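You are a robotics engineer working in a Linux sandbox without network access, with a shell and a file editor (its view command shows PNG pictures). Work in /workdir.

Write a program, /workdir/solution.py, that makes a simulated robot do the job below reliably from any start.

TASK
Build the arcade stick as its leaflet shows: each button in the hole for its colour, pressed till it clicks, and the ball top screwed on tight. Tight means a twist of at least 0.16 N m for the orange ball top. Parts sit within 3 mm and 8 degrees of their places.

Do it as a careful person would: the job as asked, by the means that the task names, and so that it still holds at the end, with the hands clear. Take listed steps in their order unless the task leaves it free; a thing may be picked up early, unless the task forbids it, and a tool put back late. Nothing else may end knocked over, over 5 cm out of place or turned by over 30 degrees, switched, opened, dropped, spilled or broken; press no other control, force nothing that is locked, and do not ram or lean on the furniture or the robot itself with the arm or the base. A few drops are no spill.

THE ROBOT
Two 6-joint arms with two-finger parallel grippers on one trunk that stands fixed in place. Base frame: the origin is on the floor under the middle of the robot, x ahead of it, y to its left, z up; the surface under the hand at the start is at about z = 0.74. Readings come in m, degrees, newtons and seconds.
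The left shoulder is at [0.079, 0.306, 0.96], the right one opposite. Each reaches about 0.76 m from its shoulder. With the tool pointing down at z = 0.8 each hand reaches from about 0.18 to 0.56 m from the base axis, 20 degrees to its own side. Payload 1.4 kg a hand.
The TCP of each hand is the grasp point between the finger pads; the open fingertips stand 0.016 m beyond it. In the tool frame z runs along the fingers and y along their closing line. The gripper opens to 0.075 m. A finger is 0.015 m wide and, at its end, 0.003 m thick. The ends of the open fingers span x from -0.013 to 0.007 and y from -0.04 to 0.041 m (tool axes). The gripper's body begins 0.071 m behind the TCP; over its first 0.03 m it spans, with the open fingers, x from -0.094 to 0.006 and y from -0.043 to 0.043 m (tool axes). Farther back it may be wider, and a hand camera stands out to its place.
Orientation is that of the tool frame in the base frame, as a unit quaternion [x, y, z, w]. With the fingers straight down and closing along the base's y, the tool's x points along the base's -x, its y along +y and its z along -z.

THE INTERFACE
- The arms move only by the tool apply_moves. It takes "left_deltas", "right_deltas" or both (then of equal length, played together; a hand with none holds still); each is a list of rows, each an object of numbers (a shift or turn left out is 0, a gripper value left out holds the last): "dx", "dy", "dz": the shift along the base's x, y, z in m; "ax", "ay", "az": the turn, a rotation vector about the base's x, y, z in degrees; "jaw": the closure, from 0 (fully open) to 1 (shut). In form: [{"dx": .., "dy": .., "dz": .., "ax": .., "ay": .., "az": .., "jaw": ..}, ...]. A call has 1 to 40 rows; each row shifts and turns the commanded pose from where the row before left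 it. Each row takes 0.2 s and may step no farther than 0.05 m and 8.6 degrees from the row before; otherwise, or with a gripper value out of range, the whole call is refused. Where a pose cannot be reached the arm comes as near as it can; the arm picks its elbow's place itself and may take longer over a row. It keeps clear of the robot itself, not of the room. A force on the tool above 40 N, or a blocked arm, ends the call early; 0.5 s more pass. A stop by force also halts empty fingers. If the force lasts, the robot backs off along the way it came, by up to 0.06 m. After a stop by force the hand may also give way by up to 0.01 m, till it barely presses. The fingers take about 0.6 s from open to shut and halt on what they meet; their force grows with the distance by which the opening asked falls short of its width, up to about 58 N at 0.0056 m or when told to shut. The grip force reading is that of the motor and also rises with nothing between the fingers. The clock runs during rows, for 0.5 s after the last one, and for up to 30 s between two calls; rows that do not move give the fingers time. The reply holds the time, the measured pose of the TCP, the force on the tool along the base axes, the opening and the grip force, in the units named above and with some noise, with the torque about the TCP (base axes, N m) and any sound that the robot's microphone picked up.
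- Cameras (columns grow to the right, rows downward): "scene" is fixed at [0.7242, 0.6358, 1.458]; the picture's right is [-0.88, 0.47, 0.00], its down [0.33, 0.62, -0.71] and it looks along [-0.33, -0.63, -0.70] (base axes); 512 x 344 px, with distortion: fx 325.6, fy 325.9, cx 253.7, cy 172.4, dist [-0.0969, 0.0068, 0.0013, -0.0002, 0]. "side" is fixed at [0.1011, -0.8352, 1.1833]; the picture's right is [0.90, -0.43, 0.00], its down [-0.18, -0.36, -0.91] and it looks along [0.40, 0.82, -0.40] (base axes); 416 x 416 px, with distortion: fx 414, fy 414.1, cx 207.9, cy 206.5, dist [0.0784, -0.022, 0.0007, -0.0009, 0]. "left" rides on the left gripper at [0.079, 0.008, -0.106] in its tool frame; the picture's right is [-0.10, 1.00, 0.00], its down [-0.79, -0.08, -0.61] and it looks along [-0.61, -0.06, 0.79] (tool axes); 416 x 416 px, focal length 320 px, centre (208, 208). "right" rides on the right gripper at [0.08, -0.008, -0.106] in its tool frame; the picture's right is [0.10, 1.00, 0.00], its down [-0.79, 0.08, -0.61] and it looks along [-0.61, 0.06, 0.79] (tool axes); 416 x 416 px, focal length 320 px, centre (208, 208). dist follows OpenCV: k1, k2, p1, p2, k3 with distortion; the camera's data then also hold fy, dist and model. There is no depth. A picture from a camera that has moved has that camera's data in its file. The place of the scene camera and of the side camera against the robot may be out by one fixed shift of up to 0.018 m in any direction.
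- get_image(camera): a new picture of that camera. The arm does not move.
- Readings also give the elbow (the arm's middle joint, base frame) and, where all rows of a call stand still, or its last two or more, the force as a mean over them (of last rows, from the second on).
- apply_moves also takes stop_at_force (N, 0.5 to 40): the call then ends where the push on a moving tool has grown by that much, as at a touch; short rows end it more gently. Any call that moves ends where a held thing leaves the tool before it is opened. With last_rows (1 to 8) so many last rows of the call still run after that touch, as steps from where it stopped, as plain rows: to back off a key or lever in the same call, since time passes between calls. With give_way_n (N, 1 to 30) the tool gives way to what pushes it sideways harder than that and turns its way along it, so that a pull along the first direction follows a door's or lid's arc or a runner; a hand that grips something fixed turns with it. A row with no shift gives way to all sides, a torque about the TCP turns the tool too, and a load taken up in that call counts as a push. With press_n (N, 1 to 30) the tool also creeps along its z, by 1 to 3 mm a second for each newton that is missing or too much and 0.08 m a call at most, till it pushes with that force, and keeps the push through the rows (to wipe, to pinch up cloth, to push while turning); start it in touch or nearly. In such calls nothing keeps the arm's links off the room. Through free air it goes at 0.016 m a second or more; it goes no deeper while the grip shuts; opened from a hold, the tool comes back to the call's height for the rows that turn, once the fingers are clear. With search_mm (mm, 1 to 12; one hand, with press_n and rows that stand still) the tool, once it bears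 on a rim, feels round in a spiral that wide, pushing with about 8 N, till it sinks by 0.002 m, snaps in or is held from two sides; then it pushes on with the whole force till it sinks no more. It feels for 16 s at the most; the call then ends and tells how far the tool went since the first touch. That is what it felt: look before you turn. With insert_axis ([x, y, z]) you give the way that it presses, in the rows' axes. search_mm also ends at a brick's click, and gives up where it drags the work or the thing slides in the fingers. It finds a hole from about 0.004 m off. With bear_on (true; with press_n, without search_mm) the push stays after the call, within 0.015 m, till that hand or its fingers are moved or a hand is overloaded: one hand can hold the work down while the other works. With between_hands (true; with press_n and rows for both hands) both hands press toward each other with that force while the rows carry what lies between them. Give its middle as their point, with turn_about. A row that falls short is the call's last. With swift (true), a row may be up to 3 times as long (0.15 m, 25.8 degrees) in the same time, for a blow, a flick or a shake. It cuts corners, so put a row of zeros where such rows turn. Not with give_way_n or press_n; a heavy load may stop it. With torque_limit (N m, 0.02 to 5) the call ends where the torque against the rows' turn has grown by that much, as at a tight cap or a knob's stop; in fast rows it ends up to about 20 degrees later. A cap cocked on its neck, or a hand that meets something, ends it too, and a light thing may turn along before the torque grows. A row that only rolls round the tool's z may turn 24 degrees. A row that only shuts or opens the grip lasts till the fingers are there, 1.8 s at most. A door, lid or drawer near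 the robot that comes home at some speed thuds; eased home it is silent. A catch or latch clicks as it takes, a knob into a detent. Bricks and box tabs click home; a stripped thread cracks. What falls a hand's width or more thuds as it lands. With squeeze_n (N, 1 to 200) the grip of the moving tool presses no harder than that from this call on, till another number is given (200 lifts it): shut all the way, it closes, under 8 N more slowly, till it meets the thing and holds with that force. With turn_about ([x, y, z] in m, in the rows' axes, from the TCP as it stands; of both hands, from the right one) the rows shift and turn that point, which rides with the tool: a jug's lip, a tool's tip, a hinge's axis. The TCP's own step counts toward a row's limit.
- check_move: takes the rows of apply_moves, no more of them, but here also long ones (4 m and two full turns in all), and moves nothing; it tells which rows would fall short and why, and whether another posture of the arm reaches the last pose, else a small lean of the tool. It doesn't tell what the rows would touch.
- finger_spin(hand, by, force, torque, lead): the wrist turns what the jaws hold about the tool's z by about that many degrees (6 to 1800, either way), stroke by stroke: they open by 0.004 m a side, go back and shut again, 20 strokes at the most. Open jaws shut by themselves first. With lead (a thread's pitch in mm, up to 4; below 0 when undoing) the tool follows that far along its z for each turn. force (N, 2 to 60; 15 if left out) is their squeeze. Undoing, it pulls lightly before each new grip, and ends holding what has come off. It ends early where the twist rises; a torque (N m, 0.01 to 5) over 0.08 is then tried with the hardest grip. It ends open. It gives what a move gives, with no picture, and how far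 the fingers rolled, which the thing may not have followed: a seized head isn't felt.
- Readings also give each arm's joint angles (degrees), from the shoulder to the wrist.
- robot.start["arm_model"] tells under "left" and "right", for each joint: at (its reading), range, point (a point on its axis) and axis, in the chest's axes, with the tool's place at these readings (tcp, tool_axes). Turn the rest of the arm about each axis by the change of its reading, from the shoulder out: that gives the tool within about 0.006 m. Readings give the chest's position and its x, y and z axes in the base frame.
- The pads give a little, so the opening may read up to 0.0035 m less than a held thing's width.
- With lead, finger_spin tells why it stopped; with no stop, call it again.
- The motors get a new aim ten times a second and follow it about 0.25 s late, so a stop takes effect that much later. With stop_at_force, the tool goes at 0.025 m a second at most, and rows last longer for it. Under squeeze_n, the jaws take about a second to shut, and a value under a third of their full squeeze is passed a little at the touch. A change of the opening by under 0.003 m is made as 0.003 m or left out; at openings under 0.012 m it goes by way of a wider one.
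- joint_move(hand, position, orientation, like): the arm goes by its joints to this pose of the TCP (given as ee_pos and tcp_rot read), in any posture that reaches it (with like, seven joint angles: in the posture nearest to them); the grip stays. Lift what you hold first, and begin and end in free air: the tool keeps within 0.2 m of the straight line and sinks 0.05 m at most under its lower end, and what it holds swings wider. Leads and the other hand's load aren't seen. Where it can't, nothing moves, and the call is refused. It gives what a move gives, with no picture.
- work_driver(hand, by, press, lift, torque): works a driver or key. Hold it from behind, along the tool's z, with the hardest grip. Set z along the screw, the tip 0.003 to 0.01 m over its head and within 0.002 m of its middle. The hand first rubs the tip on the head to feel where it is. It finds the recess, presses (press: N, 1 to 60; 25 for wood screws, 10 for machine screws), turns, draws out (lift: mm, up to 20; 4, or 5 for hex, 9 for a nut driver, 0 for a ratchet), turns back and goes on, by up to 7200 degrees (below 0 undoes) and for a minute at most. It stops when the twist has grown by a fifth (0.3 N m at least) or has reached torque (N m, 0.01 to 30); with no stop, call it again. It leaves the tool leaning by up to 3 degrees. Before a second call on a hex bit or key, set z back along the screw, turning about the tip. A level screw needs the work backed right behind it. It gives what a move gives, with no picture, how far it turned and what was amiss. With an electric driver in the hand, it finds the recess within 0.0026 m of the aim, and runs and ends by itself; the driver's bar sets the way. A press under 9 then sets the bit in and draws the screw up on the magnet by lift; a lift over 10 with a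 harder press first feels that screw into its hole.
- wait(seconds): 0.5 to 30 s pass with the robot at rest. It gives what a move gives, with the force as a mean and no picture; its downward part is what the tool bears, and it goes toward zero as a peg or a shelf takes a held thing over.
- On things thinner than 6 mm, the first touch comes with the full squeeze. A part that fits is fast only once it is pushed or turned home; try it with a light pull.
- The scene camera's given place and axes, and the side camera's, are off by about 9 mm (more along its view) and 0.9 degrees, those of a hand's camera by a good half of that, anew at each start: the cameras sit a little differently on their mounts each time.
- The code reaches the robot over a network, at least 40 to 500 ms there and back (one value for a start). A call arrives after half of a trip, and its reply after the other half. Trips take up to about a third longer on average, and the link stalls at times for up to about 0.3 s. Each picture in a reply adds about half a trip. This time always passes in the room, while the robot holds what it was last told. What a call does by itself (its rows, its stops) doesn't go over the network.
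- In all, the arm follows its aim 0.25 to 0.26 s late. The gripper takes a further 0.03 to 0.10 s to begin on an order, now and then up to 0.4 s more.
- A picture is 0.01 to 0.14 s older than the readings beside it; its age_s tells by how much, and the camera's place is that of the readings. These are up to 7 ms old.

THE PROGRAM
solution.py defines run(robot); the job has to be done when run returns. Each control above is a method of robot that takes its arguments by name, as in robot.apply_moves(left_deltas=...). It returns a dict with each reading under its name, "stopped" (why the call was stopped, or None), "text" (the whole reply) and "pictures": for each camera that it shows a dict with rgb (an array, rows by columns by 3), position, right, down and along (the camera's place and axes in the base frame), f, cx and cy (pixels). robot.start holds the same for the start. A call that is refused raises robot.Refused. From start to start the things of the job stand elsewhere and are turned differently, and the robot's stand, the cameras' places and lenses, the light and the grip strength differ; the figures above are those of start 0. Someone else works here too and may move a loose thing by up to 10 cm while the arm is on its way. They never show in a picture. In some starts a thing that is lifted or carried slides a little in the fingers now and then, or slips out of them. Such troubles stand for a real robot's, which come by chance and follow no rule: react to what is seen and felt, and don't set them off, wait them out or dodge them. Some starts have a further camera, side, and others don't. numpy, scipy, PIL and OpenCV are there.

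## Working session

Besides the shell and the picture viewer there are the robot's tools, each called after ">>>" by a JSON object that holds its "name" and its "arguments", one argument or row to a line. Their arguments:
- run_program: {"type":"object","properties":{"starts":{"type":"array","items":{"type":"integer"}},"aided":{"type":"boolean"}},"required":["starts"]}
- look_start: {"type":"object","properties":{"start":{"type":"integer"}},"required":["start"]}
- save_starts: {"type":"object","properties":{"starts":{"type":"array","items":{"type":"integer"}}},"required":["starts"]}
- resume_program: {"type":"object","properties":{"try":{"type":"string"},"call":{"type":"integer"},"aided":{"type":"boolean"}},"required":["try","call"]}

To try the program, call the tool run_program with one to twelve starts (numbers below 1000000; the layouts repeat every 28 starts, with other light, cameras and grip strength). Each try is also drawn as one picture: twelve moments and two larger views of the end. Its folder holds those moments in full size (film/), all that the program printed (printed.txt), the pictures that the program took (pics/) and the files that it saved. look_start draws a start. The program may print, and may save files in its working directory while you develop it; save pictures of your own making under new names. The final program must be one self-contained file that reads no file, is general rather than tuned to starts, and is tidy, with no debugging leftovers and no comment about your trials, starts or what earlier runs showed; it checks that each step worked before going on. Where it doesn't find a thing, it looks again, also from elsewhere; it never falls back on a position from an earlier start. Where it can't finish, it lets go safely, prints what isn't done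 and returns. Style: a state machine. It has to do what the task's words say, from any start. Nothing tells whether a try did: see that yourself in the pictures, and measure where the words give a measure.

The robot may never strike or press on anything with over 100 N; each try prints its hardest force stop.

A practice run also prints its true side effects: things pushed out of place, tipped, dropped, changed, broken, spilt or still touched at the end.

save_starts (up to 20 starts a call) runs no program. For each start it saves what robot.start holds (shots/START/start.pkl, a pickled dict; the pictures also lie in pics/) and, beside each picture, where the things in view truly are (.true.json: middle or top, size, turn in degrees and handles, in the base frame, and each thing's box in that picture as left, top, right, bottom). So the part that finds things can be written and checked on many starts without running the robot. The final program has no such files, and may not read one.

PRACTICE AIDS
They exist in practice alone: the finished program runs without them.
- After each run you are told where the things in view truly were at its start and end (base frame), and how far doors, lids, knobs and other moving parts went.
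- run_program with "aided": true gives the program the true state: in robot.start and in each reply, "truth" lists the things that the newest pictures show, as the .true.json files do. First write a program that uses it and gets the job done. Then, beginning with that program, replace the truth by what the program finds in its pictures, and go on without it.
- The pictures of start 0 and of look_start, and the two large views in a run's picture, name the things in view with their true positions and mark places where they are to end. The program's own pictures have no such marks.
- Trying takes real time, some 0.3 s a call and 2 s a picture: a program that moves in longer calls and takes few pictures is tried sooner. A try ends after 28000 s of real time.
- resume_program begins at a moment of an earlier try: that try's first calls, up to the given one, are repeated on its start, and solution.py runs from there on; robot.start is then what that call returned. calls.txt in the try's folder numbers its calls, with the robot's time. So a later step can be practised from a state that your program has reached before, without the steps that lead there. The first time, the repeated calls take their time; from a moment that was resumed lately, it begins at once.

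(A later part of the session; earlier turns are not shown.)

View /workdir/v/a.png

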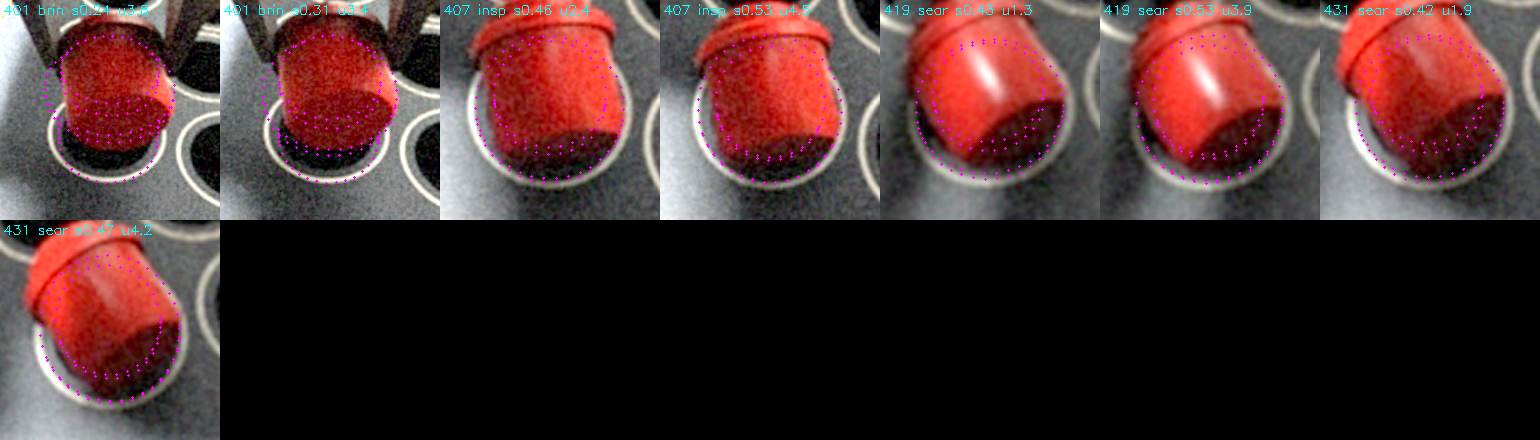

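```bash
cd /workdir; ls; wc -l src/m*.py
```

```text
W.pkl
col.pkl
dev.py
e10.py
e11.py
e12.py
e6.py
e7.py
e8.py
e9.py
ed.py
g1.py
g2.py
g3.py
g4.py
gb.sh
lab.py
lb.sh
lg.py
old
p1.py
p2.py
p3.py
p4.py
p5.py
pics
rows.pkl
runs
shots
solution.py
src
start0
sv.py
t1.py
t10.py
t11.py
t12.py
t13.py
t14.py
t15.py
t16.py
t17.py
t18.py
t19.py
t20.py
t21.py
t22.py
t23.py
t24.py
t25.py
t26.py
t27.py
t28.py
t29.py
t30.py
t31.py
t32.py
t33.py
t34.py
t35.py
t36.py
t37.py
t38.py
t39.py
t40.py
t41.py
t42.py
t43.py
t44.py
t45.py
t46.py
t47.py
t48.py
t49.py
t5.py
t50.py
t51.py
t52.py
t53.py
t54.py
t55.py
t56.py
t57.py
t58.py
t59.py
t6.py
t60.py
t61.py
t62.py
t63.py
t64.py
t65.py
t66.py
t67.py
t7.py
t8.py
t9.py
tools.py
tr.py
tt.py
v
wrap.py
   188 src/m0_head.py
   295 src/m1_arm.py
   332 src/m2_see.py
   254 src/m2b_parts.py
    70 src/m2c_search.py
   296 src/m3_plan.py
    94 src/m4_bench.py
   386 src/m4b_find.py
   334 src/m5_hand.py
   357 src/m6_builder.py
  2606 total
```

```bash
cd /workdir; cat src/m6_builder.py
```

```text
# ---------------------------------------------------------------------------------------------
# The state machine

ROUGH_SPREAD = np.array([20 * MM, 20 * MM, 0, 0, 0, 4 * DEG])    # of a first guess at the case's pose
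ROUGH_DOUBT = columns(*ROUGH_SPREAD)
RING_MIDDLES = np.array([(*middle, 0) for middle, _ in RINGS])
MOST_SETBACKS = 9          # in one step
AWKWARD = 11               # the cost of a hold from which on it pays to slide the case
MOST_SLIDES = 3            # in one step
MOST_SHIFT, MOST_SWING = 41 * MM, 18 * DEG      # of the case, from where it stood


def levelled(case):
    return shift(*case[:2, 3], TABLE + CASE_HEIGHT) @ turn('z', bearing(case[:3, 0]))


class Builder:
    """Each state is a method that returns the next state."""

    def __init__(self, robot):
        self.link, self.bench = Link(robot), Bench()
        self.hands = [Hand(Arm(self.link, side), self.bench) for side in SIDES]
        self.hand = self.hands[0]          # the one at work
        self.views, self.surveys = [], 0
        self.home = None                   # where the case stood before it was slid
        self.part = self.transfer = self.focus = None
        self.touched = False               # whether the step's part has been brought to its seat
        self.setbacks, self.insertions, self.slides = Counter(), Counter(), Counter()

    def run(self):
        state = self.look_around
        while state:
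            state = self.attempt(state)

    def attempt(self, state):
        try:
            return state()
        except (Setback, self.link.robot.Refused, np.linalg.LinAlgError) as setback:
            print(f'Setback: {setback}.')
            self.setbacks[self.progress] += 1
            return self.recover if self.setbacks[self.progress] <= MOST_SETBACKS else self.finish

    @property
    def progress(self):
        return len(self.bench.fitted)

    @property
    def step(self):
        return self.bench.steps[0]

    @property
    def arms(self):
        """The arms, the one at work first."""
        return [hand.arm for hand in sorted(self.hands, key=lambda hand: hand is not self.hand)]

    def use(self, arm):
        """Puts an arm to work, with the other out of its way."""
        for hand in self.hands:
            if hand.arm is not arm:
                hand.park()
        self.hand = next(hand for hand in self.hands if hand.arm is arm)
        return self.hand

    def hand_for(self, place):
        """The hand that is to look at a place."""
        return self.use(min(self.arms, key=lambda arm: length((place - arm.chain.base)[:2])
                            + 0.06 * (arm is not self.hand.arm)))

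    # -- getting to know the scene

    def look_around(self):
        swing = (0, 12, -10)[self.surveys % 3]
        self.views = [view for arm in self.arms for view in self.use(arm).survey(swing)]
        self.surveys += 1
        return self.find_case

    def sees_case(self, pose):
        """Looks closely for the case near a pose, and notes it if the printed rings bear it out."""
        self.bench.case, steps = pose, []
        for view in self.hand_for(pose[:3, 3]).views_of(pose[:3, 3], 0.27, 4):
            fit = fit_case(view, Guess(pose, ROUGH_DOUBT))
            if fit and fit.matched > 180 - 4 * self.progress and fit.share > 0.7 - 0.012 * self.progress:
                if self.bench.terrain and length(carry(fit.pose, RING_MIDDLES) - carry(pose, RING_MIDDLES)).max() < 2 * MM:
                    return True
                steps.append(step_between(pose, levelled(fit.pose)))
                self.views.append(view)
                if not view.arm.calibrated:
                    break
        if steps:
            self.bench.case = levelled(displaced(pose, np.median(steps, 0)))
        return bool(steps)

    def find_case(self):
        self.hand.park()
        fixed = [View(self.link.call('get_image', camera=name)['pictures'][name])
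                 for name in ('scene', 'side') if name in self.link.robot.start['pictures']]
        known = [] if self.bench.case is None else [self.bench.case]
        if any(map(self.sees_case, known)) or any(map(self.sees_case, case_candidates(fixed + self.views)[:5])):
            return self.calibrate
        self.bench.case = None
        raise Setback('the case is not to be seen')

    def calibrate(self):
        """Has each arm look at the case from many postures, and fits its errors to what it sees."""
        for arm in self.arms:
            rough, earlier = self.bench.case, [view for view in self.views if view.arm is arm]
            close = list(self.use(arm).views_of(rough[:3, 3], 0.2, 3 if arm.calibrated else 7))
            self.views += close
            if arm.calibrated:
                continue
            spread = ROUGH_SPREAD * (1e-3 if any(other.calibrated for other in self.arms) else 1)
            arm.sightings, arm.finger_fit = [], fit_fingers(arm, close + earlier[::4])
            for view in close + earlier:
                view.relocate()
                doubt = ROUGH_DOUBT / (1 + len(arm.sightings)) ** 2
                sighting = sight_case(view, Guess(self.bench.case, doubt))
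                if sighting:
                    arm.sightings.append(sighting)
                    self.bench.case = arm.calibrate(rough, spread)
            if not arm.calibrated:
                raise Setback(f'the {arm.side} arm cannot be calibrated')
        for view in self.views:
            view.relocate()
        return self.take_stock

    def take_stock(self):
        bench = self.bench
        bench.loose, bench.terrain = [], None
        find_parts(self.views, bench, bench.missing(), habit=0.1)
        bench.terrain = Terrain(self.views, bench)
        if bench.rack is None:
            bench.rack = next((part.guess.pose for part in bench.loose if part.shape is WASHER), None)
        return self.choose

    # -- fetching a part

    def choose(self):
        if not self.bench.steps:
            return self.finish
        seat = self.step.seat(self.bench.case)[:3, 3]
        parts = [part for part in self.bench.loose if part.name == self.step.name]
        if not parts:
            self.focus = seat
            raise Setback(f'the {self.step.name} is not to be seen')
        self.part = min(parts, key=lambda part: length(part.place - seat))
        self.focus = self.part.place
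        return self.plan if self.part.studied else self.study

    def study(self):
        """Looks at the part from several sides, to see just how it lies."""
        part, shape = self.part, self.part.shape
        views = list(self.hand_for(part.place).views_of(part.place, 0.14 + shape.hull()[:, 0].max(),
                                                        4 if shape is BALL else 2))
        fit = examine(views, self.bench, shape, part.place[:2], bearing(part.guess.pose[:3, 0]), 0.04, part)
        if fit is None or fit.score < 0.35:
            self.bench.loose.remove(part)
            raise Setback(f'the {part.name} is not where it was seen')
        foot = -part.guess.pose[:3, 2]
        part.guess, part.studied = fit, True
        if shape is WASHER and on_rails(fit.pose):
            self.bench.rack = fit.pose = along_rails(views, fit.pose)
        if shape is REST and shows_underside(views, fit.pose):
            fit.pose = fit.pose @ shift(z=shape.height) @ turn('x', np.pi)
        if shape is BALL:
            axis = -find_hole(views, self.bench, part.place, foot)
            turned = turn('z', bearing(axis)) @ turn('y', np.arctan2(length(axis[:2]), axis[2]))
            fit.pose = shape.resting(shift(*part.place) @ turned @ shift(*-shape.middle),
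                                     ground(self.bench, part.place[:2]))
        return self.plan

    def plan(self):
        bench, step, part = self.bench, self.step, self.part
        if self.slides[self.progress] < MOST_SLIDES and self.awkward_steps():
            self.slides[self.progress] += 1
            return self.make_room
        tilt = tilt_of(part.guess.pose)
        self.transfer = plan_transfer(
            self.arms, step, part.guess.pose, step.seat(bench.case, step.release),
            lambda: spots_for(bench, part, lying=tilt > 45 * DEG), bench.solids(part),
            direct=part.shape is not BALL or tilt < DEG)
        if self.transfer.cost == np.inf:
            bench.loose.remove(part)
            raise Setback(f'the {part.name} is out of reach')
        return self.pick

    def awkwardness(self, step, bench):
        """The cost of the harder end of a step: of taking its part, or of holding it at its seat."""
        part = self.part if step is self.step else next(
            (part for part in bench.loose if part.name == step.name), None)
        poses = [step.seat(bench.case, step.release)] + ([part.guess.pose] if part else [])
        return max(min(holding_costs(arm, step.shape, pose, bench.solids(part))[0].min()
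                       for arm in self.arms) for pose in poses)

    def awkward_steps(self):
        """The steps for which the case had better stand elsewhere. As the case is slid by its
        bare shaft, the steps after the cover are thought of in time."""
        steps = {BIG_BUTTON: [self.step], SMALL_BUTTON: [self.step],
                 COVER: self.bench.steps}.get(self.step.shape, [])
        return [step for step in steps if self.awkwardness(step, self.bench) > AWKWARD]

    def make_room(self):
        """Slides the case a little, if that brings a part or its seat within reach."""
        bench, steps = self.bench, self.awkward_steps()
        self.home = bench.case if self.home is None else self.home

        def cost(way):
            moved = bench.with_case(dragged(bench.case, way))
            step = step_between(self.home, moved.case)
            gap = min(moved.case_solid().distance(carry(part.guess.pose, part.shape.hull())).min()
                      for part in bench.loose)
            if way.any() and (length(step[:3]) > MOST_SHIFT or length(step[3:]) > MOST_SWING or gap < 6 * MM):
                return np.inf
            return (sum(min(self.awkwardness(step, moved), 30) for step in steps)
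                    + length(way) / (20 * MM) + 6 * max(1 - gap / (20 * MM), 0) * way.any())

        way = min([np.zeros(3), *np.vstack([circle(far * MM, 0, 18) for far in (8, 18, 28, 38)])], key=cost)
        handle = carry(bench.case, np.r_[STICK, 24 * MM][None])[0]
        touch = plan_touch(self.arms, handle, 6 * MM, SHAFT_OPENING, bench.solids())
        if not way.any() or touch is None:
            self.slides[self.progress] = MOST_SLIDES
            return self.plan
        self.use(touch[0]).drag(touch[1], way)
        bench.case = dragged(bench.case, way)
        return self.plan if self.sees_case(bench.case) else self.look_around

    def pick(self):
        self.use(self.transfer.arm).take(self.part, self.transfer.take)
        return self.bring if self.transfer.spot is None else self.hand_over

    def hand_over(self):
        """Sets the part down where it can be taken in a better way."""
        tool = plan_delivery(self.hand.arm, self.hand.part, self.transfer.spot, self.bench.solids())
        if tool is None:
            return self.put_aside
        self.hand.set_down(tool)
        return self.choose

    def put_aside(self):
        hand, bench = self.hand, self.bench
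        for lying in (False, True):
            tool = plan_delivery(hand.arm, hand.part, spots_for(bench, hand.part, lying), bench.solids())
            if tool is not None:
                hand.set_down(tool)
                return self.reassess
        raise Setback(f'there is no place for the {hand.part.name}')

    # -- fitting it

    def bring(self):
        hand, step = self.hand, self.step
        seat = step.seat(self.bench.case, step.release)
        tool = plan_delivery(hand.arm, hand.part, seat, self.bench.solids(), step.care)
        if self.insertions[hand.part] >= 2 and step.shape is BALL:
            hand.try_other_foot()
        if tool is None or self.insertions[hand.part] >= 2:
            return self.put_aside
        self.insertions[hand.part] += 1
        self.focus, self.touched = seat[:3, 3], True
        hand.insert(step, tool)
        return self.inspect

    def seated(self, leeway):
        """Whether the part is seen in its seat. If it is seen askew there, it is noted as loose."""
        step, fits = self.step, []
        seat = step.seat(self.bench.case)
        for view in itertools.chain([self.hand.look()], self.views_of_seat(seat)):
            home, askew = fit_at_seat(view, self.bench, step, leeway)
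            if home:
                return True
            fits += filter(None, [askew])
        if len(fits) > 1 and step.shape is not BALL:
            self.bench.loose.append(Part(step.name, step.shape, max(fits, key=lambda fit: fit.score), True))
        return False

    def views_of_seat(self, seat):
        yield from self.hand_for(seat[:3, 3]).views_of(seat[:3, 3], 0.17, 3)

    def inspect(self):
        if not self.seated(self.step.leeway):
            raise Setback(f'the {self.step.name} is not in its seat')
        return self.secure

    def secure(self):
        return {BIG_BUTTON: self.press, SMALL_BUTTON: self.press, BALL: self.screw}.get(self.step.shape, self.tick_off)

    def press(self):
        step = self.step
        cap = step.seat(self.bench.case)[:3, 3] + (step.shape.height + MM) * UP
        touch = plan_touch(self.arms, cap, FINGERTIP, 0, self.bench.solids())
        if touch is None or not self.use(touch[0]).press(touch[1]):
            raise Setback(f'the {step.name} has not clicked')
        return self.tick_off

    def screw(self):
        step = self.step
        centre = step.seat(self.bench.case, (step.home + step.release) / 2)[:3, 3] + BALL.middle
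        plan = plan_stroke(self.arms, centre, BALL_OPENING, self.bench.solids())
        if plan is None:
            raise Setback('no arm can turn the ball top')
        self.use(plan[0]).screw(plan[1])
        if not self.seated(0):
            raise Setback('the ball top is not down on the shaft')
        return self.tick_off

    def tick_off(self):
        print(f'Fitted: {self.step.name}.')
        self.bench.fitted.append(self.step)
        self.touched = False
        for hand in self.hands:
            hand.target, hand.arm.shunned = None, []
        return self.choose

    # -- when something has gone wrong

    def recover(self):
        """Gets the hand clear, and sees to it that the next try is made in another posture."""
        hand = self.hand
        if hand.part and hand.has_lost():
            self.focus = hand.arm.pose[:3, 3]
        elif hand.target is not None:
            hand.arm.shunned.append(hand.target)
        hand.target = None
        hand.get_clear()
        return self.bring if hand.part else self.reassess

    def reassess(self):
        if self.bench.terrain is None or self.bench.case is None or not self.sees_case(self.bench.case):
            return self.look_around
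        return self.search

    def search(self):
        """Looks for a part that is missing: in its seat, round the place of the trouble, all over."""
        bench, step = self.bench, self.step
        if self.touched and step.name in bench.missing() and self.seated(step.leeway):
            return self.secure
        if step.name in bench.missing():
            focus = np.r_[self.focus[:2], ground(bench, self.focus[:2])]
            find_parts(list(self.hand_for(focus).views_of(focus, 0.28, 4)), bench, bench.missing(), habit=0.04)
        return self.look_around if step.name in bench.missing() else self.choose

    def finish(self):
        """Sets down what is held, gets the hands out of the way and tells what is not done."""
        for action in (self.put_aside, self.put_aside, self.hand.lay_down):
            self.attempt(self.hand.get_clear)
            if self.hand.part is None:
                break
            self.attempt(action)
        for hand in self.hands:
            self.attempt(hand.park)
        left = ', '.join(step.name for step in self.bench.steps)
        print(f'Not done: {left}.' if left else 'The arcade stick is built.')


def run(robot):
    Builder(robot).run()
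```

```bash
cd /workdir; cat src/m4b_find.py
```

```text
# ---------------------------------------------------------------------------------------------
# Finding the loose parts, and what else is on the table

# Colours, as log(red / green) and log(blue / green), with their spreads.
TINTS = {'red': (1.25, -0.4, 0.4, 0.4), 'yellow': (0.23, -1.7, 0.2, 0.65),
         'green': (-0.7, -0.8, 0.4, 0.4), 'blue': (-0.35, 0.55, 0.35, 0.35),
         'purple': (0.6, 0.7, 0.3, 0.4), 'orange': (0.75, -1.5, 0.2, 0.6),
         'white': (0.04, -0.1, 0.13, 0.22), 'black': (0.18, -0.28, 0.35, 0.5),
         'wood': (0.23, -0.42, 0.13, 0.22), 'brown': (0.3, -0.22, 0.2, 0.25)}
LIT_WOOD = np.array([4.94, 4.7, 4.33])      # the table with its sheen, as logarithms of its colours

# For each kind of part: its colour, the height at which to look for it, the radius of a spot
# that it fills, and a radius beyond it (mm).
LOOKS = {**{f'{colour} button': (colour, 20, 11, 28)
            for colour in ('red', 'yellow', 'green', 'blue', 'purple', 'white')},
         'ball top': ('orange', 20, 11, 28), 'dust washer': ('white', 11, 20, 32),
         'shaft cover': ('black', 11, 8, 24), 'palm rest': ('brown', 11, 0, 0)}

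PATCH = CELL * np.moveaxis(np.mgrid[-28:29, -28:29], 0, -1)


def averaged(image, region):
    """For each cell of a map, its mean over a region of the PATCH round that cell."""
    margin = min(np.argwhere(region).min(), len(region) - 1 - np.argwhere(region).max())
    kernel = np.float32(region[margin:len(region) - margin, margin:len(region) - margin])
    return cv2.filter2D(np.float32(image), -1, kernel / kernel.sum(), borderType=cv2.BORDER_CONSTANT)


def ring(inner, outer):
    return (length(PATCH) >= inner) & (length(PATCH) <= outer)


def likeness(logs, shown, colour):
    """How much (up to 1) a map, given by the logarithms of its colours, shows a colour."""
    if colour == 'brown':
        return np.clip(logs @ [5, -10, 5], -1, 0.5)
    red, blue, red_spread, blue_spread = TINTS[colour]
    like = np.exp(-((logs[..., 0] - logs[..., 1] - red) / red_spread) ** 2
                  - ((logs[..., 2] - logs[..., 1] - blue) / blue_spread) ** 2)
    if colour in ('white', 'black'):
        light, around = logs[..., 2] if colour == 'white' else logs.max(2), ring(25 * MM, 45 * MM)
        contrast = light - averaged(light * shown, around) / (averaged(shown, around) + 1e-4)
        like = like * np.clip(2 * contrast if colour == 'white' else -1.5 * contrast - 0.3, 0, 1)
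    return like


def in_sight(view, points, bench):
    """Whether the view shows points, which the case or the robot's body may hide."""
    toward = unit(view.eye - points)
    shown = view.shows(view.project(points), 3) & (toward[..., 2] > np.sin(17 * DEG))
    points, toward, clear = points[shown], toward[shown], True
    for solid in (bench.case_solid(), PLATFORM):
        for height in solid.pose[2, 3] + solid.half[2] * np.array([-0.7, 0.2, 0.95]):
            way = np.maximum(height - points[:, 2:], 0) / toward[:, 2:]
            clear = clear & (solid.distance(points + way * toward) > 0)
    shown[shown] = clear
    return shown


def beyond_case(bench, places):
    return (abs((places - bench.case[:2, 3]) @ bench.case[:2, :2]) - CASE_HALF).max(-1)


def ground(bench, places):
    """The level of the table, or of the case's top, at places."""
    return TABLE + CASE_HEIGHT * (beyond_case(bench, places) < 0)


def colour_maps(views, bench, height, colours):
    """Maps of colours, as the views show them at a height over the ground; and where they do."""
    points = np.dstack([MAP_POINTS, ground(bench, MAP_POINTS) + height])
    sums, total = np.zeros((len(colours),) + points.shape[:2]), np.zeros(points.shape[:2])
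    for view in views:
        shown = in_sight(view, points, bench)
        image = sample(cv2.GaussianBlur(view.rgb, (0, 0), 1), view.project(points), cv2.INTER_LINEAR)
        weight = shown * (0.3 / length(points - view.eye)) ** 2
        sums += [weight * likeness(np.log(image + 8), shown, colour) for colour in colours]
        total += weight
    return dict(zip(colours, sums / (total + 0.1))), total > 0


def spot_votes(image, inner, outer):
    """How much a spot stands out against all sides."""
    sector = np.rint(bearing(PATCH) / (30 * DEG)) % 12
    sides = [averaged(image, ring(outer, outer + 14 * MM) & (sector == k)) for k in range(12)]
    return averaged(image, ring(0, inner)) - np.max(sides, 0)


def bar_votes(image, yaw):
    """How much a bar of the palm rest's size stands out against both sides."""
    local = PATCH @ turn('z', yaw)[:2, :2]
    beyond = (abs(local) - REST.half[:2]).max(-1)
    sides = [averaged(image, (beyond > 0) & (beyond < 25 * MM) & (sign * local[..., 1] > 0))
             for sign in (-1, 1)]
    return averaged(image, beyond < 0) - np.max(sides, 0)


def likely_places(views, bench, names):
    """For each kind of part, where the views seem to show it: each a place and a yaw, the best first."""
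    maps = {}
    for height in {LOOKS[name][1] for name in names}:
        colours = sorted({LOOKS[name][0] for name in names if LOOKS[name][1] == height})
        maps[height], seen = colour_maps(views, bench, height * MM, colours + ['wood'])
    floor = (maps[height]['wood'] > 0.15) | ~seen | (beyond_case(bench, MAP_POINTS) < 0)
    free = ((length(MAP_POINTS[..., None, :] - ARM_BASES).min(-1) < 0.77)
            & (abs(beyond_case(bench, MAP_POINTS)) > 6 * MM))
    for solid in bench.on_case():
        free &= solid.distance(np.dstack([MAP_POINTS, np.full(free.shape, solid.pose[2, 3])])) > 4 * MM
    holes = carry(bench.case, np.pad(np.vstack([SMALL_HOLES, BIG_HOLES]), [(0, 0), (0, 1)]))[:, :2]
    places = {}
    for name in names:
        colour, height, inner, outer = LOOKS[name]
        if inner:
            votes = spot_votes(maps[height][colour], inner * MM, outer * MM)[None]
        else:
            votes = np.array([bar_votes(maps[height][colour], yaw) for yaw in np.arange(0, 180, 5) * DEG])
        best = votes.max(0) * free * averaged(floor, ring(30 * MM, 60 * MM))
        if colour == 'black':
            best *= length(MAP_POINTS[..., None, :] - holes).min(-1) > 26 * MM
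        cells = np.argwhere((best == cv2.dilate(best, np.ones((9, 9)))) & (best > 0.12))
        places[name] = [(MAP_POINTS[i, j], votes[:, i, j].argmax() * np.pi / len(votes))
                        for i, j in cells[np.argsort(-best[tuple(cells.T)])][:12]]
    return places


def unobstructed(view, bench, points, part=None):
    """The view with those things masked that stand between it and the points of a part."""
    points = points[::len(points) // 24 + 1]
    way = points[:, None] + (view.eye - points)[:, None] * np.linspace(0.12, 1, 30)[:, None] ** 1.5
    return view.without(solid.corners() for solid in bench.things(part) + [PLATFORM]
                        if solid.distance(way).min() < 0 < solid.distance(points).mean())


def best_views(views, bench, points, count, part=None):
    """The views that show the points of a part best, taken from places apart from each other."""
    middle, chosen = points.mean(0), []
    merits = [in_sight(view, points, bench).mean() ** 2 / length(middle - view.eye) for view in views]
    for k in np.argsort(merits)[::-1]:
        if merits[k] > max(0.3 * max(merits), 0.5) and len(chosen) < count and all(
                length(views[k].eye - view.eye) > 30 * MM for view in chosen):
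            view = unobstructed(views[k], bench, points, part)
            chosen += [view] * bool(view.shows(view.project(points), 2, BY_THING).mean() > 0.5)
    return chosen


def has_colour(view, points, colour, background):
    """Whether the view shows the colour within the points, rather than that of the background."""
    inside = cv2.fillConvexPoly(0 * view.hidden, cv2.convexHull(np.int32(view.project(points))), 1)
    around = cv2.dilate(inside, np.ones((25, 25))) - inside
    inside, around = (view.rgb[mask > view.hidden] for mask in (inside, around))
    if not len(inside) or not len(around):
        return False
    logs = np.log(np.median(inside, 0) + 8)
    contrast = logs.mean() - np.log(np.percentile(around, 30) + 8)
    if colour in (background, 'black'):
        return contrast > 0 if colour == background else contrast < -0.15
    own, other = (length(logs[::2] - logs[1] - TINTS[name][:2]) for name in (colour, background))
    return own < 1.4 * other


def fit_in_views(views, shape, guess, draws):
    """Fits a part to one view after the other; its score is then the mean over the views."""
    scores = []
    for view in views:
        blur = transfer(view.eye, guess.pose[:3, 3]) @ view.arm.doubt(view.q)
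        guess = fit_part(view, shape, guess, draws, blur)
        scores.append(guess.merit)
        if max(scores) < 0.2 * len(scores):
            break
    guess.score = sum(scores) / (len(views) + 0.3)
    return guess


def resting_guesses(shape, place, yaw, level):
    """The ways in which a part may lie at a place, the usual one first."""
    levels = [level + RAILS_HEIGHT, level] if shape is WASHER and level == TABLE else [level]
    ways = [(yaw, tilt, level) for level in levels for tilt in shape.stands]
    ways += [(turned, tilt, level) for tilt in shape.lies
             for turned in np.arange(0, 180 if shape.reversible else 360, 30) * DEG]
    for turned, tilt, level in ways:
        middle = shift(*place) @ turn('z', turned) @ turn('y', tilt)
        pose = shape.resting(middle @ shift(z=-shape.height / 2), level)
        swing = 10 * DEG if tilt in shape.lies else 3 * DEG * (shape is REST)
        pivot = transfer(np.r_[place, level], pose[:3, 3])
        yield Guess(pose, pivot @ columns(6 * MM, 6 * MM, 0.5 * MM, 0, 0, swing))


def examine(views, bench, shape, place, yaw, habit, part=None):
    """How the views show a part to lie at about a place; or None.

    habit is the edge score by which the usual way of lying is preferred to the others.
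    """
    guesses = list(resting_guesses(shape, place, yaw, ground(bench, place)))
    views = best_views(views, bench, carry(guesses[0].pose, shape.hull()), 3, part)
    if not views:
        return None
    fits = [fit_in_views(views, shape, guess, 6) for guess in guesses]
    for fit in fits[1:]:
        fit.score -= habit
    return max(fits, key=lambda fit: fit.score)


def find_parts(views, bench, names, habit):
    """Looks for a loose part for each of the names, and notes on the bench those that it finds."""
    kinds = [name for name in LOOKS if name in names]
    for name, places in likely_places(views, bench, kinds).items():
        shape, count, fits = SHAPES[name], names.count(name), []
        for place, yaw in places:
            taken = [part.place for part in bench.loose] + [fit.pose[:3, 3] for fit in fits if fit.score > 0.4]
            if sum(fit.score > 0.55 for fit in fits) < count and all(
                    length(place - other[:2]) > 22 * MM for other in taken):
                fits += filter(None, [examine(views, bench, shape, place, yaw, habit)])
        fits = sorted((fit for fit in fits if fit.score > 0.38), key=lambda fit: -fit.score)
        bench.loose += [Part(name, shape, fit, 'button' in name and fit.score > 0.5 and tilt_of(fit.pose) < DEG)
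                        for fit in fits[:count]]


def find_hole(views, bench, centre, expected):
    """The direction of the hole of the ball with that centre: as the views show it, else as expected."""
    rng = np.random.default_rng(0)
    directions = unit(rng.normal(size=(6000, 3)))
    across = unit(np.cross(directions, rng.normal(size=(6000, 3))))
    rim = circle(1, 0, 8)[:, :2] @ np.stack([across, np.cross(directions, across)], 1)
    mouths = centre + BALL.middle[2] * directions
    sums, total = 0, 0.3
    for view in views:
        fit = fit_in_views([view], BALL, Guess(shift(*centre - BALL.middle), columns(MM, MM, MM, 0, 0, 0)), 1)
        places = mouths + fit.seen[:3, 3] + BALL.middle - centre
        red = np.log(cv2.GaussianBlur(view.rgb[..., 0], (0, 0), 0.8) + 8)
        inner, outer = (sample(red, view.project(places[:, None] + radius * rim), cv2.INTER_LINEAR)
                        for radius in (1.6 * MM, 5 * MM))
        facing = (unit(view.eye - places) * directions).sum(1)
        weight = np.clip(facing - 0.3, 0, 1) * in_sight(view, places, bench) * (fit.score > 0.25)
        sums, total = sums + weight * (outer.min(1) - inner.mean(1)), total + weight
    darkness = sums / total
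    if np.max(darkness) < 0.12:
        return expected
    near = directions @ directions[darkness.argmax()] > np.cos(20 * DEG)
    return unit(np.maximum(darkness - darkness.max() / 2, 0) * near @ directions)


def shows_underside(views, rest):
    """Whether the views show the palm rest's grey underside where its wooden top should be."""
    top, shares = carry(rest, REST.hull() * [0.9, 0.5, 0] + REST.height * UP), []
    for view in views:
        warmth, pixels = np.log((view.rgb[..., 0] + 8) / (view.rgb[..., 2] + 8)), view.project(top)
        shares += list(sample(warmth, pixels[None])[0][view.shows(pixels, 2)] / np.percentile(warmth, 70))
    return np.median(shares or 1) < 0.3


def along_rails(views, washer):
    """The washer's pose, turned so that its x runs along the rails on which it lies."""
    foot = shift(*washer[:2, 3], TABLE)

    def merit(yaw):
        board = foot @ turn('z', yaw) @ shift(y=-RAILS_PLACE)
        doubt = transfer(foot[:3, 3], board[:3, 3]) @ columns(MM, MM, 0, 0, 0, 3 * DEG)
        fits = [fit_part(view, BOARD, Guess(board, doubt), draws=3) for view in views]
        return sum(fit.merit for fit in fits), np.mean([
            yaw + step_between(board, fit.pose)[5] for fit in fits])

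    _, yaw = max(map(merit, np.arange(0, 360, 8) * DEG))
    return shift(*washer[:3, 3]) @ turn('z', yaw)


def case_in(view, bench):
    """The case as the view shows it between what stands on it, near where it is thought to be."""
    view = view.without(solid.corners() for solid in bench.on_case())
    return fit_case(view, Guess(bench.case, columns(MM, MM, 0, 0, 0, 0.3 * DEG)))


def fit_at_seat(view, bench, step, leeway):
    """Whether the view shows a part in its seat, at most leeway short of home; and if it rather
    shows the part hanging above that, how."""
    height = step.home + leeway / 2
    head, seat = step.shape.head, step.seat(bench.case, height)
    points = carry(seat, head.hull())
    case = case_in(view.without([points]), bench)
    if case is None or not view.shows(view.project(points), 2).mean() > 0.3:
        return False, None
    there, swing = step.seat(case.pose, height), DEG * (head is REST)
    view = unobstructed(view, bench, points)
    play = columns(*leeway / 3 * UP + (0.6 * MM if case.matched > 40 else 1.2 * MM), 0, 0, swing / 2)
    home = fit_part(view, head, Guess(there, play), draws=4)
    raised = shift(z=(step.rims[0] - height) / 2) @ there
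    tilts = transfer(carry(raised, head.middle[None])[0], raised[:3, 3]) @ columns(0, 0, 0, 5 * DEG, 5 * DEG, swing)
    slack = np.c_[columns(0.8 * MM, 0.8 * MM, (step.rims[0] - height) / 3, 0, 0, 0), tilts[:, :3 * (head is not BALL)]]
    askew = fit_part(view, head, Guess(raised, slack), draws=60)
    for fit in (home, askew):
        fit.score *= has_colour(view, carry(fit.seen, head.hull()), LOOKS[step.name][0], 'white')
    if home.score > max(0.28, askew.score - 0.12) and home.surprise < 4:
        return True, None
    askew.pose = bench.case @ invert(case.pose) @ askew.pose
    return False, askew if askew.score > 0.4 else None


def hull_of(cells):
    """The cells of the map within the convex hull of some."""
    hull = np.zeros(cells.shape, np.uint8)
    return cv2.fillConvexPoly(hull, cv2.convexHull(np.int32(np.argwhere(cells)[:, ::-1])), 1) > 0


def colour_cast(views, bench, points):
    """By how much (as logarithms) a camera's views show the wood at these points off its usual colour."""
    logs = np.vstack([np.log(sample(view.rgb, view.project(points)[None], cv2.INTER_LINEAR)[0] + 8)
                      [in_sight(view, points, bench)] for view in views])
    return np.median(logs - logs[:, 1:2], 0) + np.median(logs[:, 1]) - LIT_WOOD


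class Terrain:
    """Where the table is bare, and how high the things that are no part of the job may be."""

    def __init__(self, views, bench):
        points = np.dstack([MAP_POINTS, np.full(MAP_POINTS.shape[:2], TABLE + 10 * MM)])
        room = np.min([solid.distance(points) for solid in bench.things()], 0)
        known = room < 18 * MM
        self.firm = hull_of(known)         # between things that stand on it, the table is surely there
        points[..., 2] = TABLE
        casts = {arm: colour_cast([view for view in views if view.arm is arm], bench, points[self.firm][::7])
                 for arm in {view.arm for view in views}}
        wood, seen = np.zeros(known.shape), np.zeros(known.shape, bool)
        for view in views:
            view = view.without(carry(part.guess.pose, part.shape.hull()) for part in bench.loose
                                if view.frames(view.project(part.place), -40))
            shown = in_sight(view, points, bench)
            logs = np.log(sample(view.rgb, view.project(points), cv2.INTER_LINEAR) + 8) - casts[view.arm]
            shown &= logs.mean(2) > LIT_WOOD.mean() - 0.7       # dark things take on the wood's tint
            wood = np.maximum(wood, shown * likeness(logs, shown, 'wood'))
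            seen |= shown
        labels, _ = ndimage.label(ndimage.binary_opening(ndimage.median_filter(wood, 3) > 0.4) | known)
        self.bare = labels == np.bincount(labels[known]).argmax()
        taken = ndimage.binary_opening(seen & ~self.bare & hull_of(self.bare))
        taken = ndimage.binary_propagation(taken & (room > 60 * MM), mask=taken)       # not mere shadows
        taken = ndimage.binary_fill_holes(taken)
        heights = taken * (25 * MM + 2 * CELL * ndimage.distance_transform_edt(taken))
        levels = np.arange(27) * 2 * CELL
        self.field = 2 * CELL * ndimage.distance_transform_edt(
            ndimage.maximum_filter(heights, 2)[::2, ::2, None] <= levels)
        self.bounds = np.r_[MAP_CORNER, TABLE] + np.outer([0, 2 * CELL], self.field.shape)

    def distance(self, points):
        cells = np.moveaxis(points - self.bounds[0], -1, 0) / (2 * CELL)
        return ndimage.map_coordinates(self.field, cells, order=1, cval=1.0) - CELL

    def is_bare(self, points):
        return ndimage.map_coordinates(self.bare, ((points[:, :2] - MAP_CORNER) / CELL).T, order=0)


def free_places(bench, solids, needed):
    """Places spread over the bare table, near the case, with so much room round them."""
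    room = CELL * ndimage.distance_transform_edt(bench.terrain.bare)
    points = np.dstack([MAP_POINTS, np.full(room.shape, TABLE + 10 * MM)])
    for solid in solids:
        room = np.minimum(room, solid.distance(points))
    reach = length(MAP_POINTS[..., None, :] - ARM_BASES).min(-1)
    merit = np.minimum(room, needed + 30 * MM) - 0.3 * abs(reach - 0.38) - 0.1 * beyond_case(bench, MAP_POINTS)
    merit[(room < needed) | (abs(reach - 0.4) > 0.2) | (MAP_POINTS[..., 0] < 0.2) | ~bench.terrain.firm] = -np.inf
    places = []
    while len(places) < 12 and merit.max() > -np.inf:
        places.append(MAP_POINTS[np.unravel_index(merit.argmax(), merit.shape)])
        merit[length(MAP_POINTS - places[-1]) < 80 * MM] = -np.inf
    return places


def spots_for(bench, part, lying):
    """Poses in which a part can be set down: standing, and if need be on its side."""
    shape, solids = part.shape, bench.solids(part)
    if bench.rack is not None:
        if shape is WASHER and not lying:
            return [bench.rack]
        solids.append(drum(bench.rack, 90 * MM, -0.1, 0.1))
    places = free_places(bench, solids, min(length(shape.hull()[:, :2]).max(), 55 * MM) + 25 * MM)
    ways = [(place, yaw * DEG, 0.0) for place in places for yaw in range(0, 180, 20 if shape is REST else 180)]
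    if lying:
        ways += [(place, yaw * DEG, tilt) for place in places[:3] for yaw in range(0, 360, 45)
                 for tilt in ((np.pi / 2,) if shape in (BALL, REST) else shape.lies)]
    spots = [shape.resting(shift(*place) @ turn('z', yaw) @ turn('y', tilt) @ shift(z=-shape.height / 2), TABLE)
             for place, yaw, tilt in ways]
    if shape is REST:
        line = np.linspace(-1, 1, 12)[:, None] * [REST.half[0], 0, 0] + REST.middle
        spots = [spot for spot in spots
                 if min(solid.distance(carry(spot, line)).min() for solid in solids) > 40 * MM
                 and bench.terrain.is_bare(carry(spot, line)).all()]
    return spots
```

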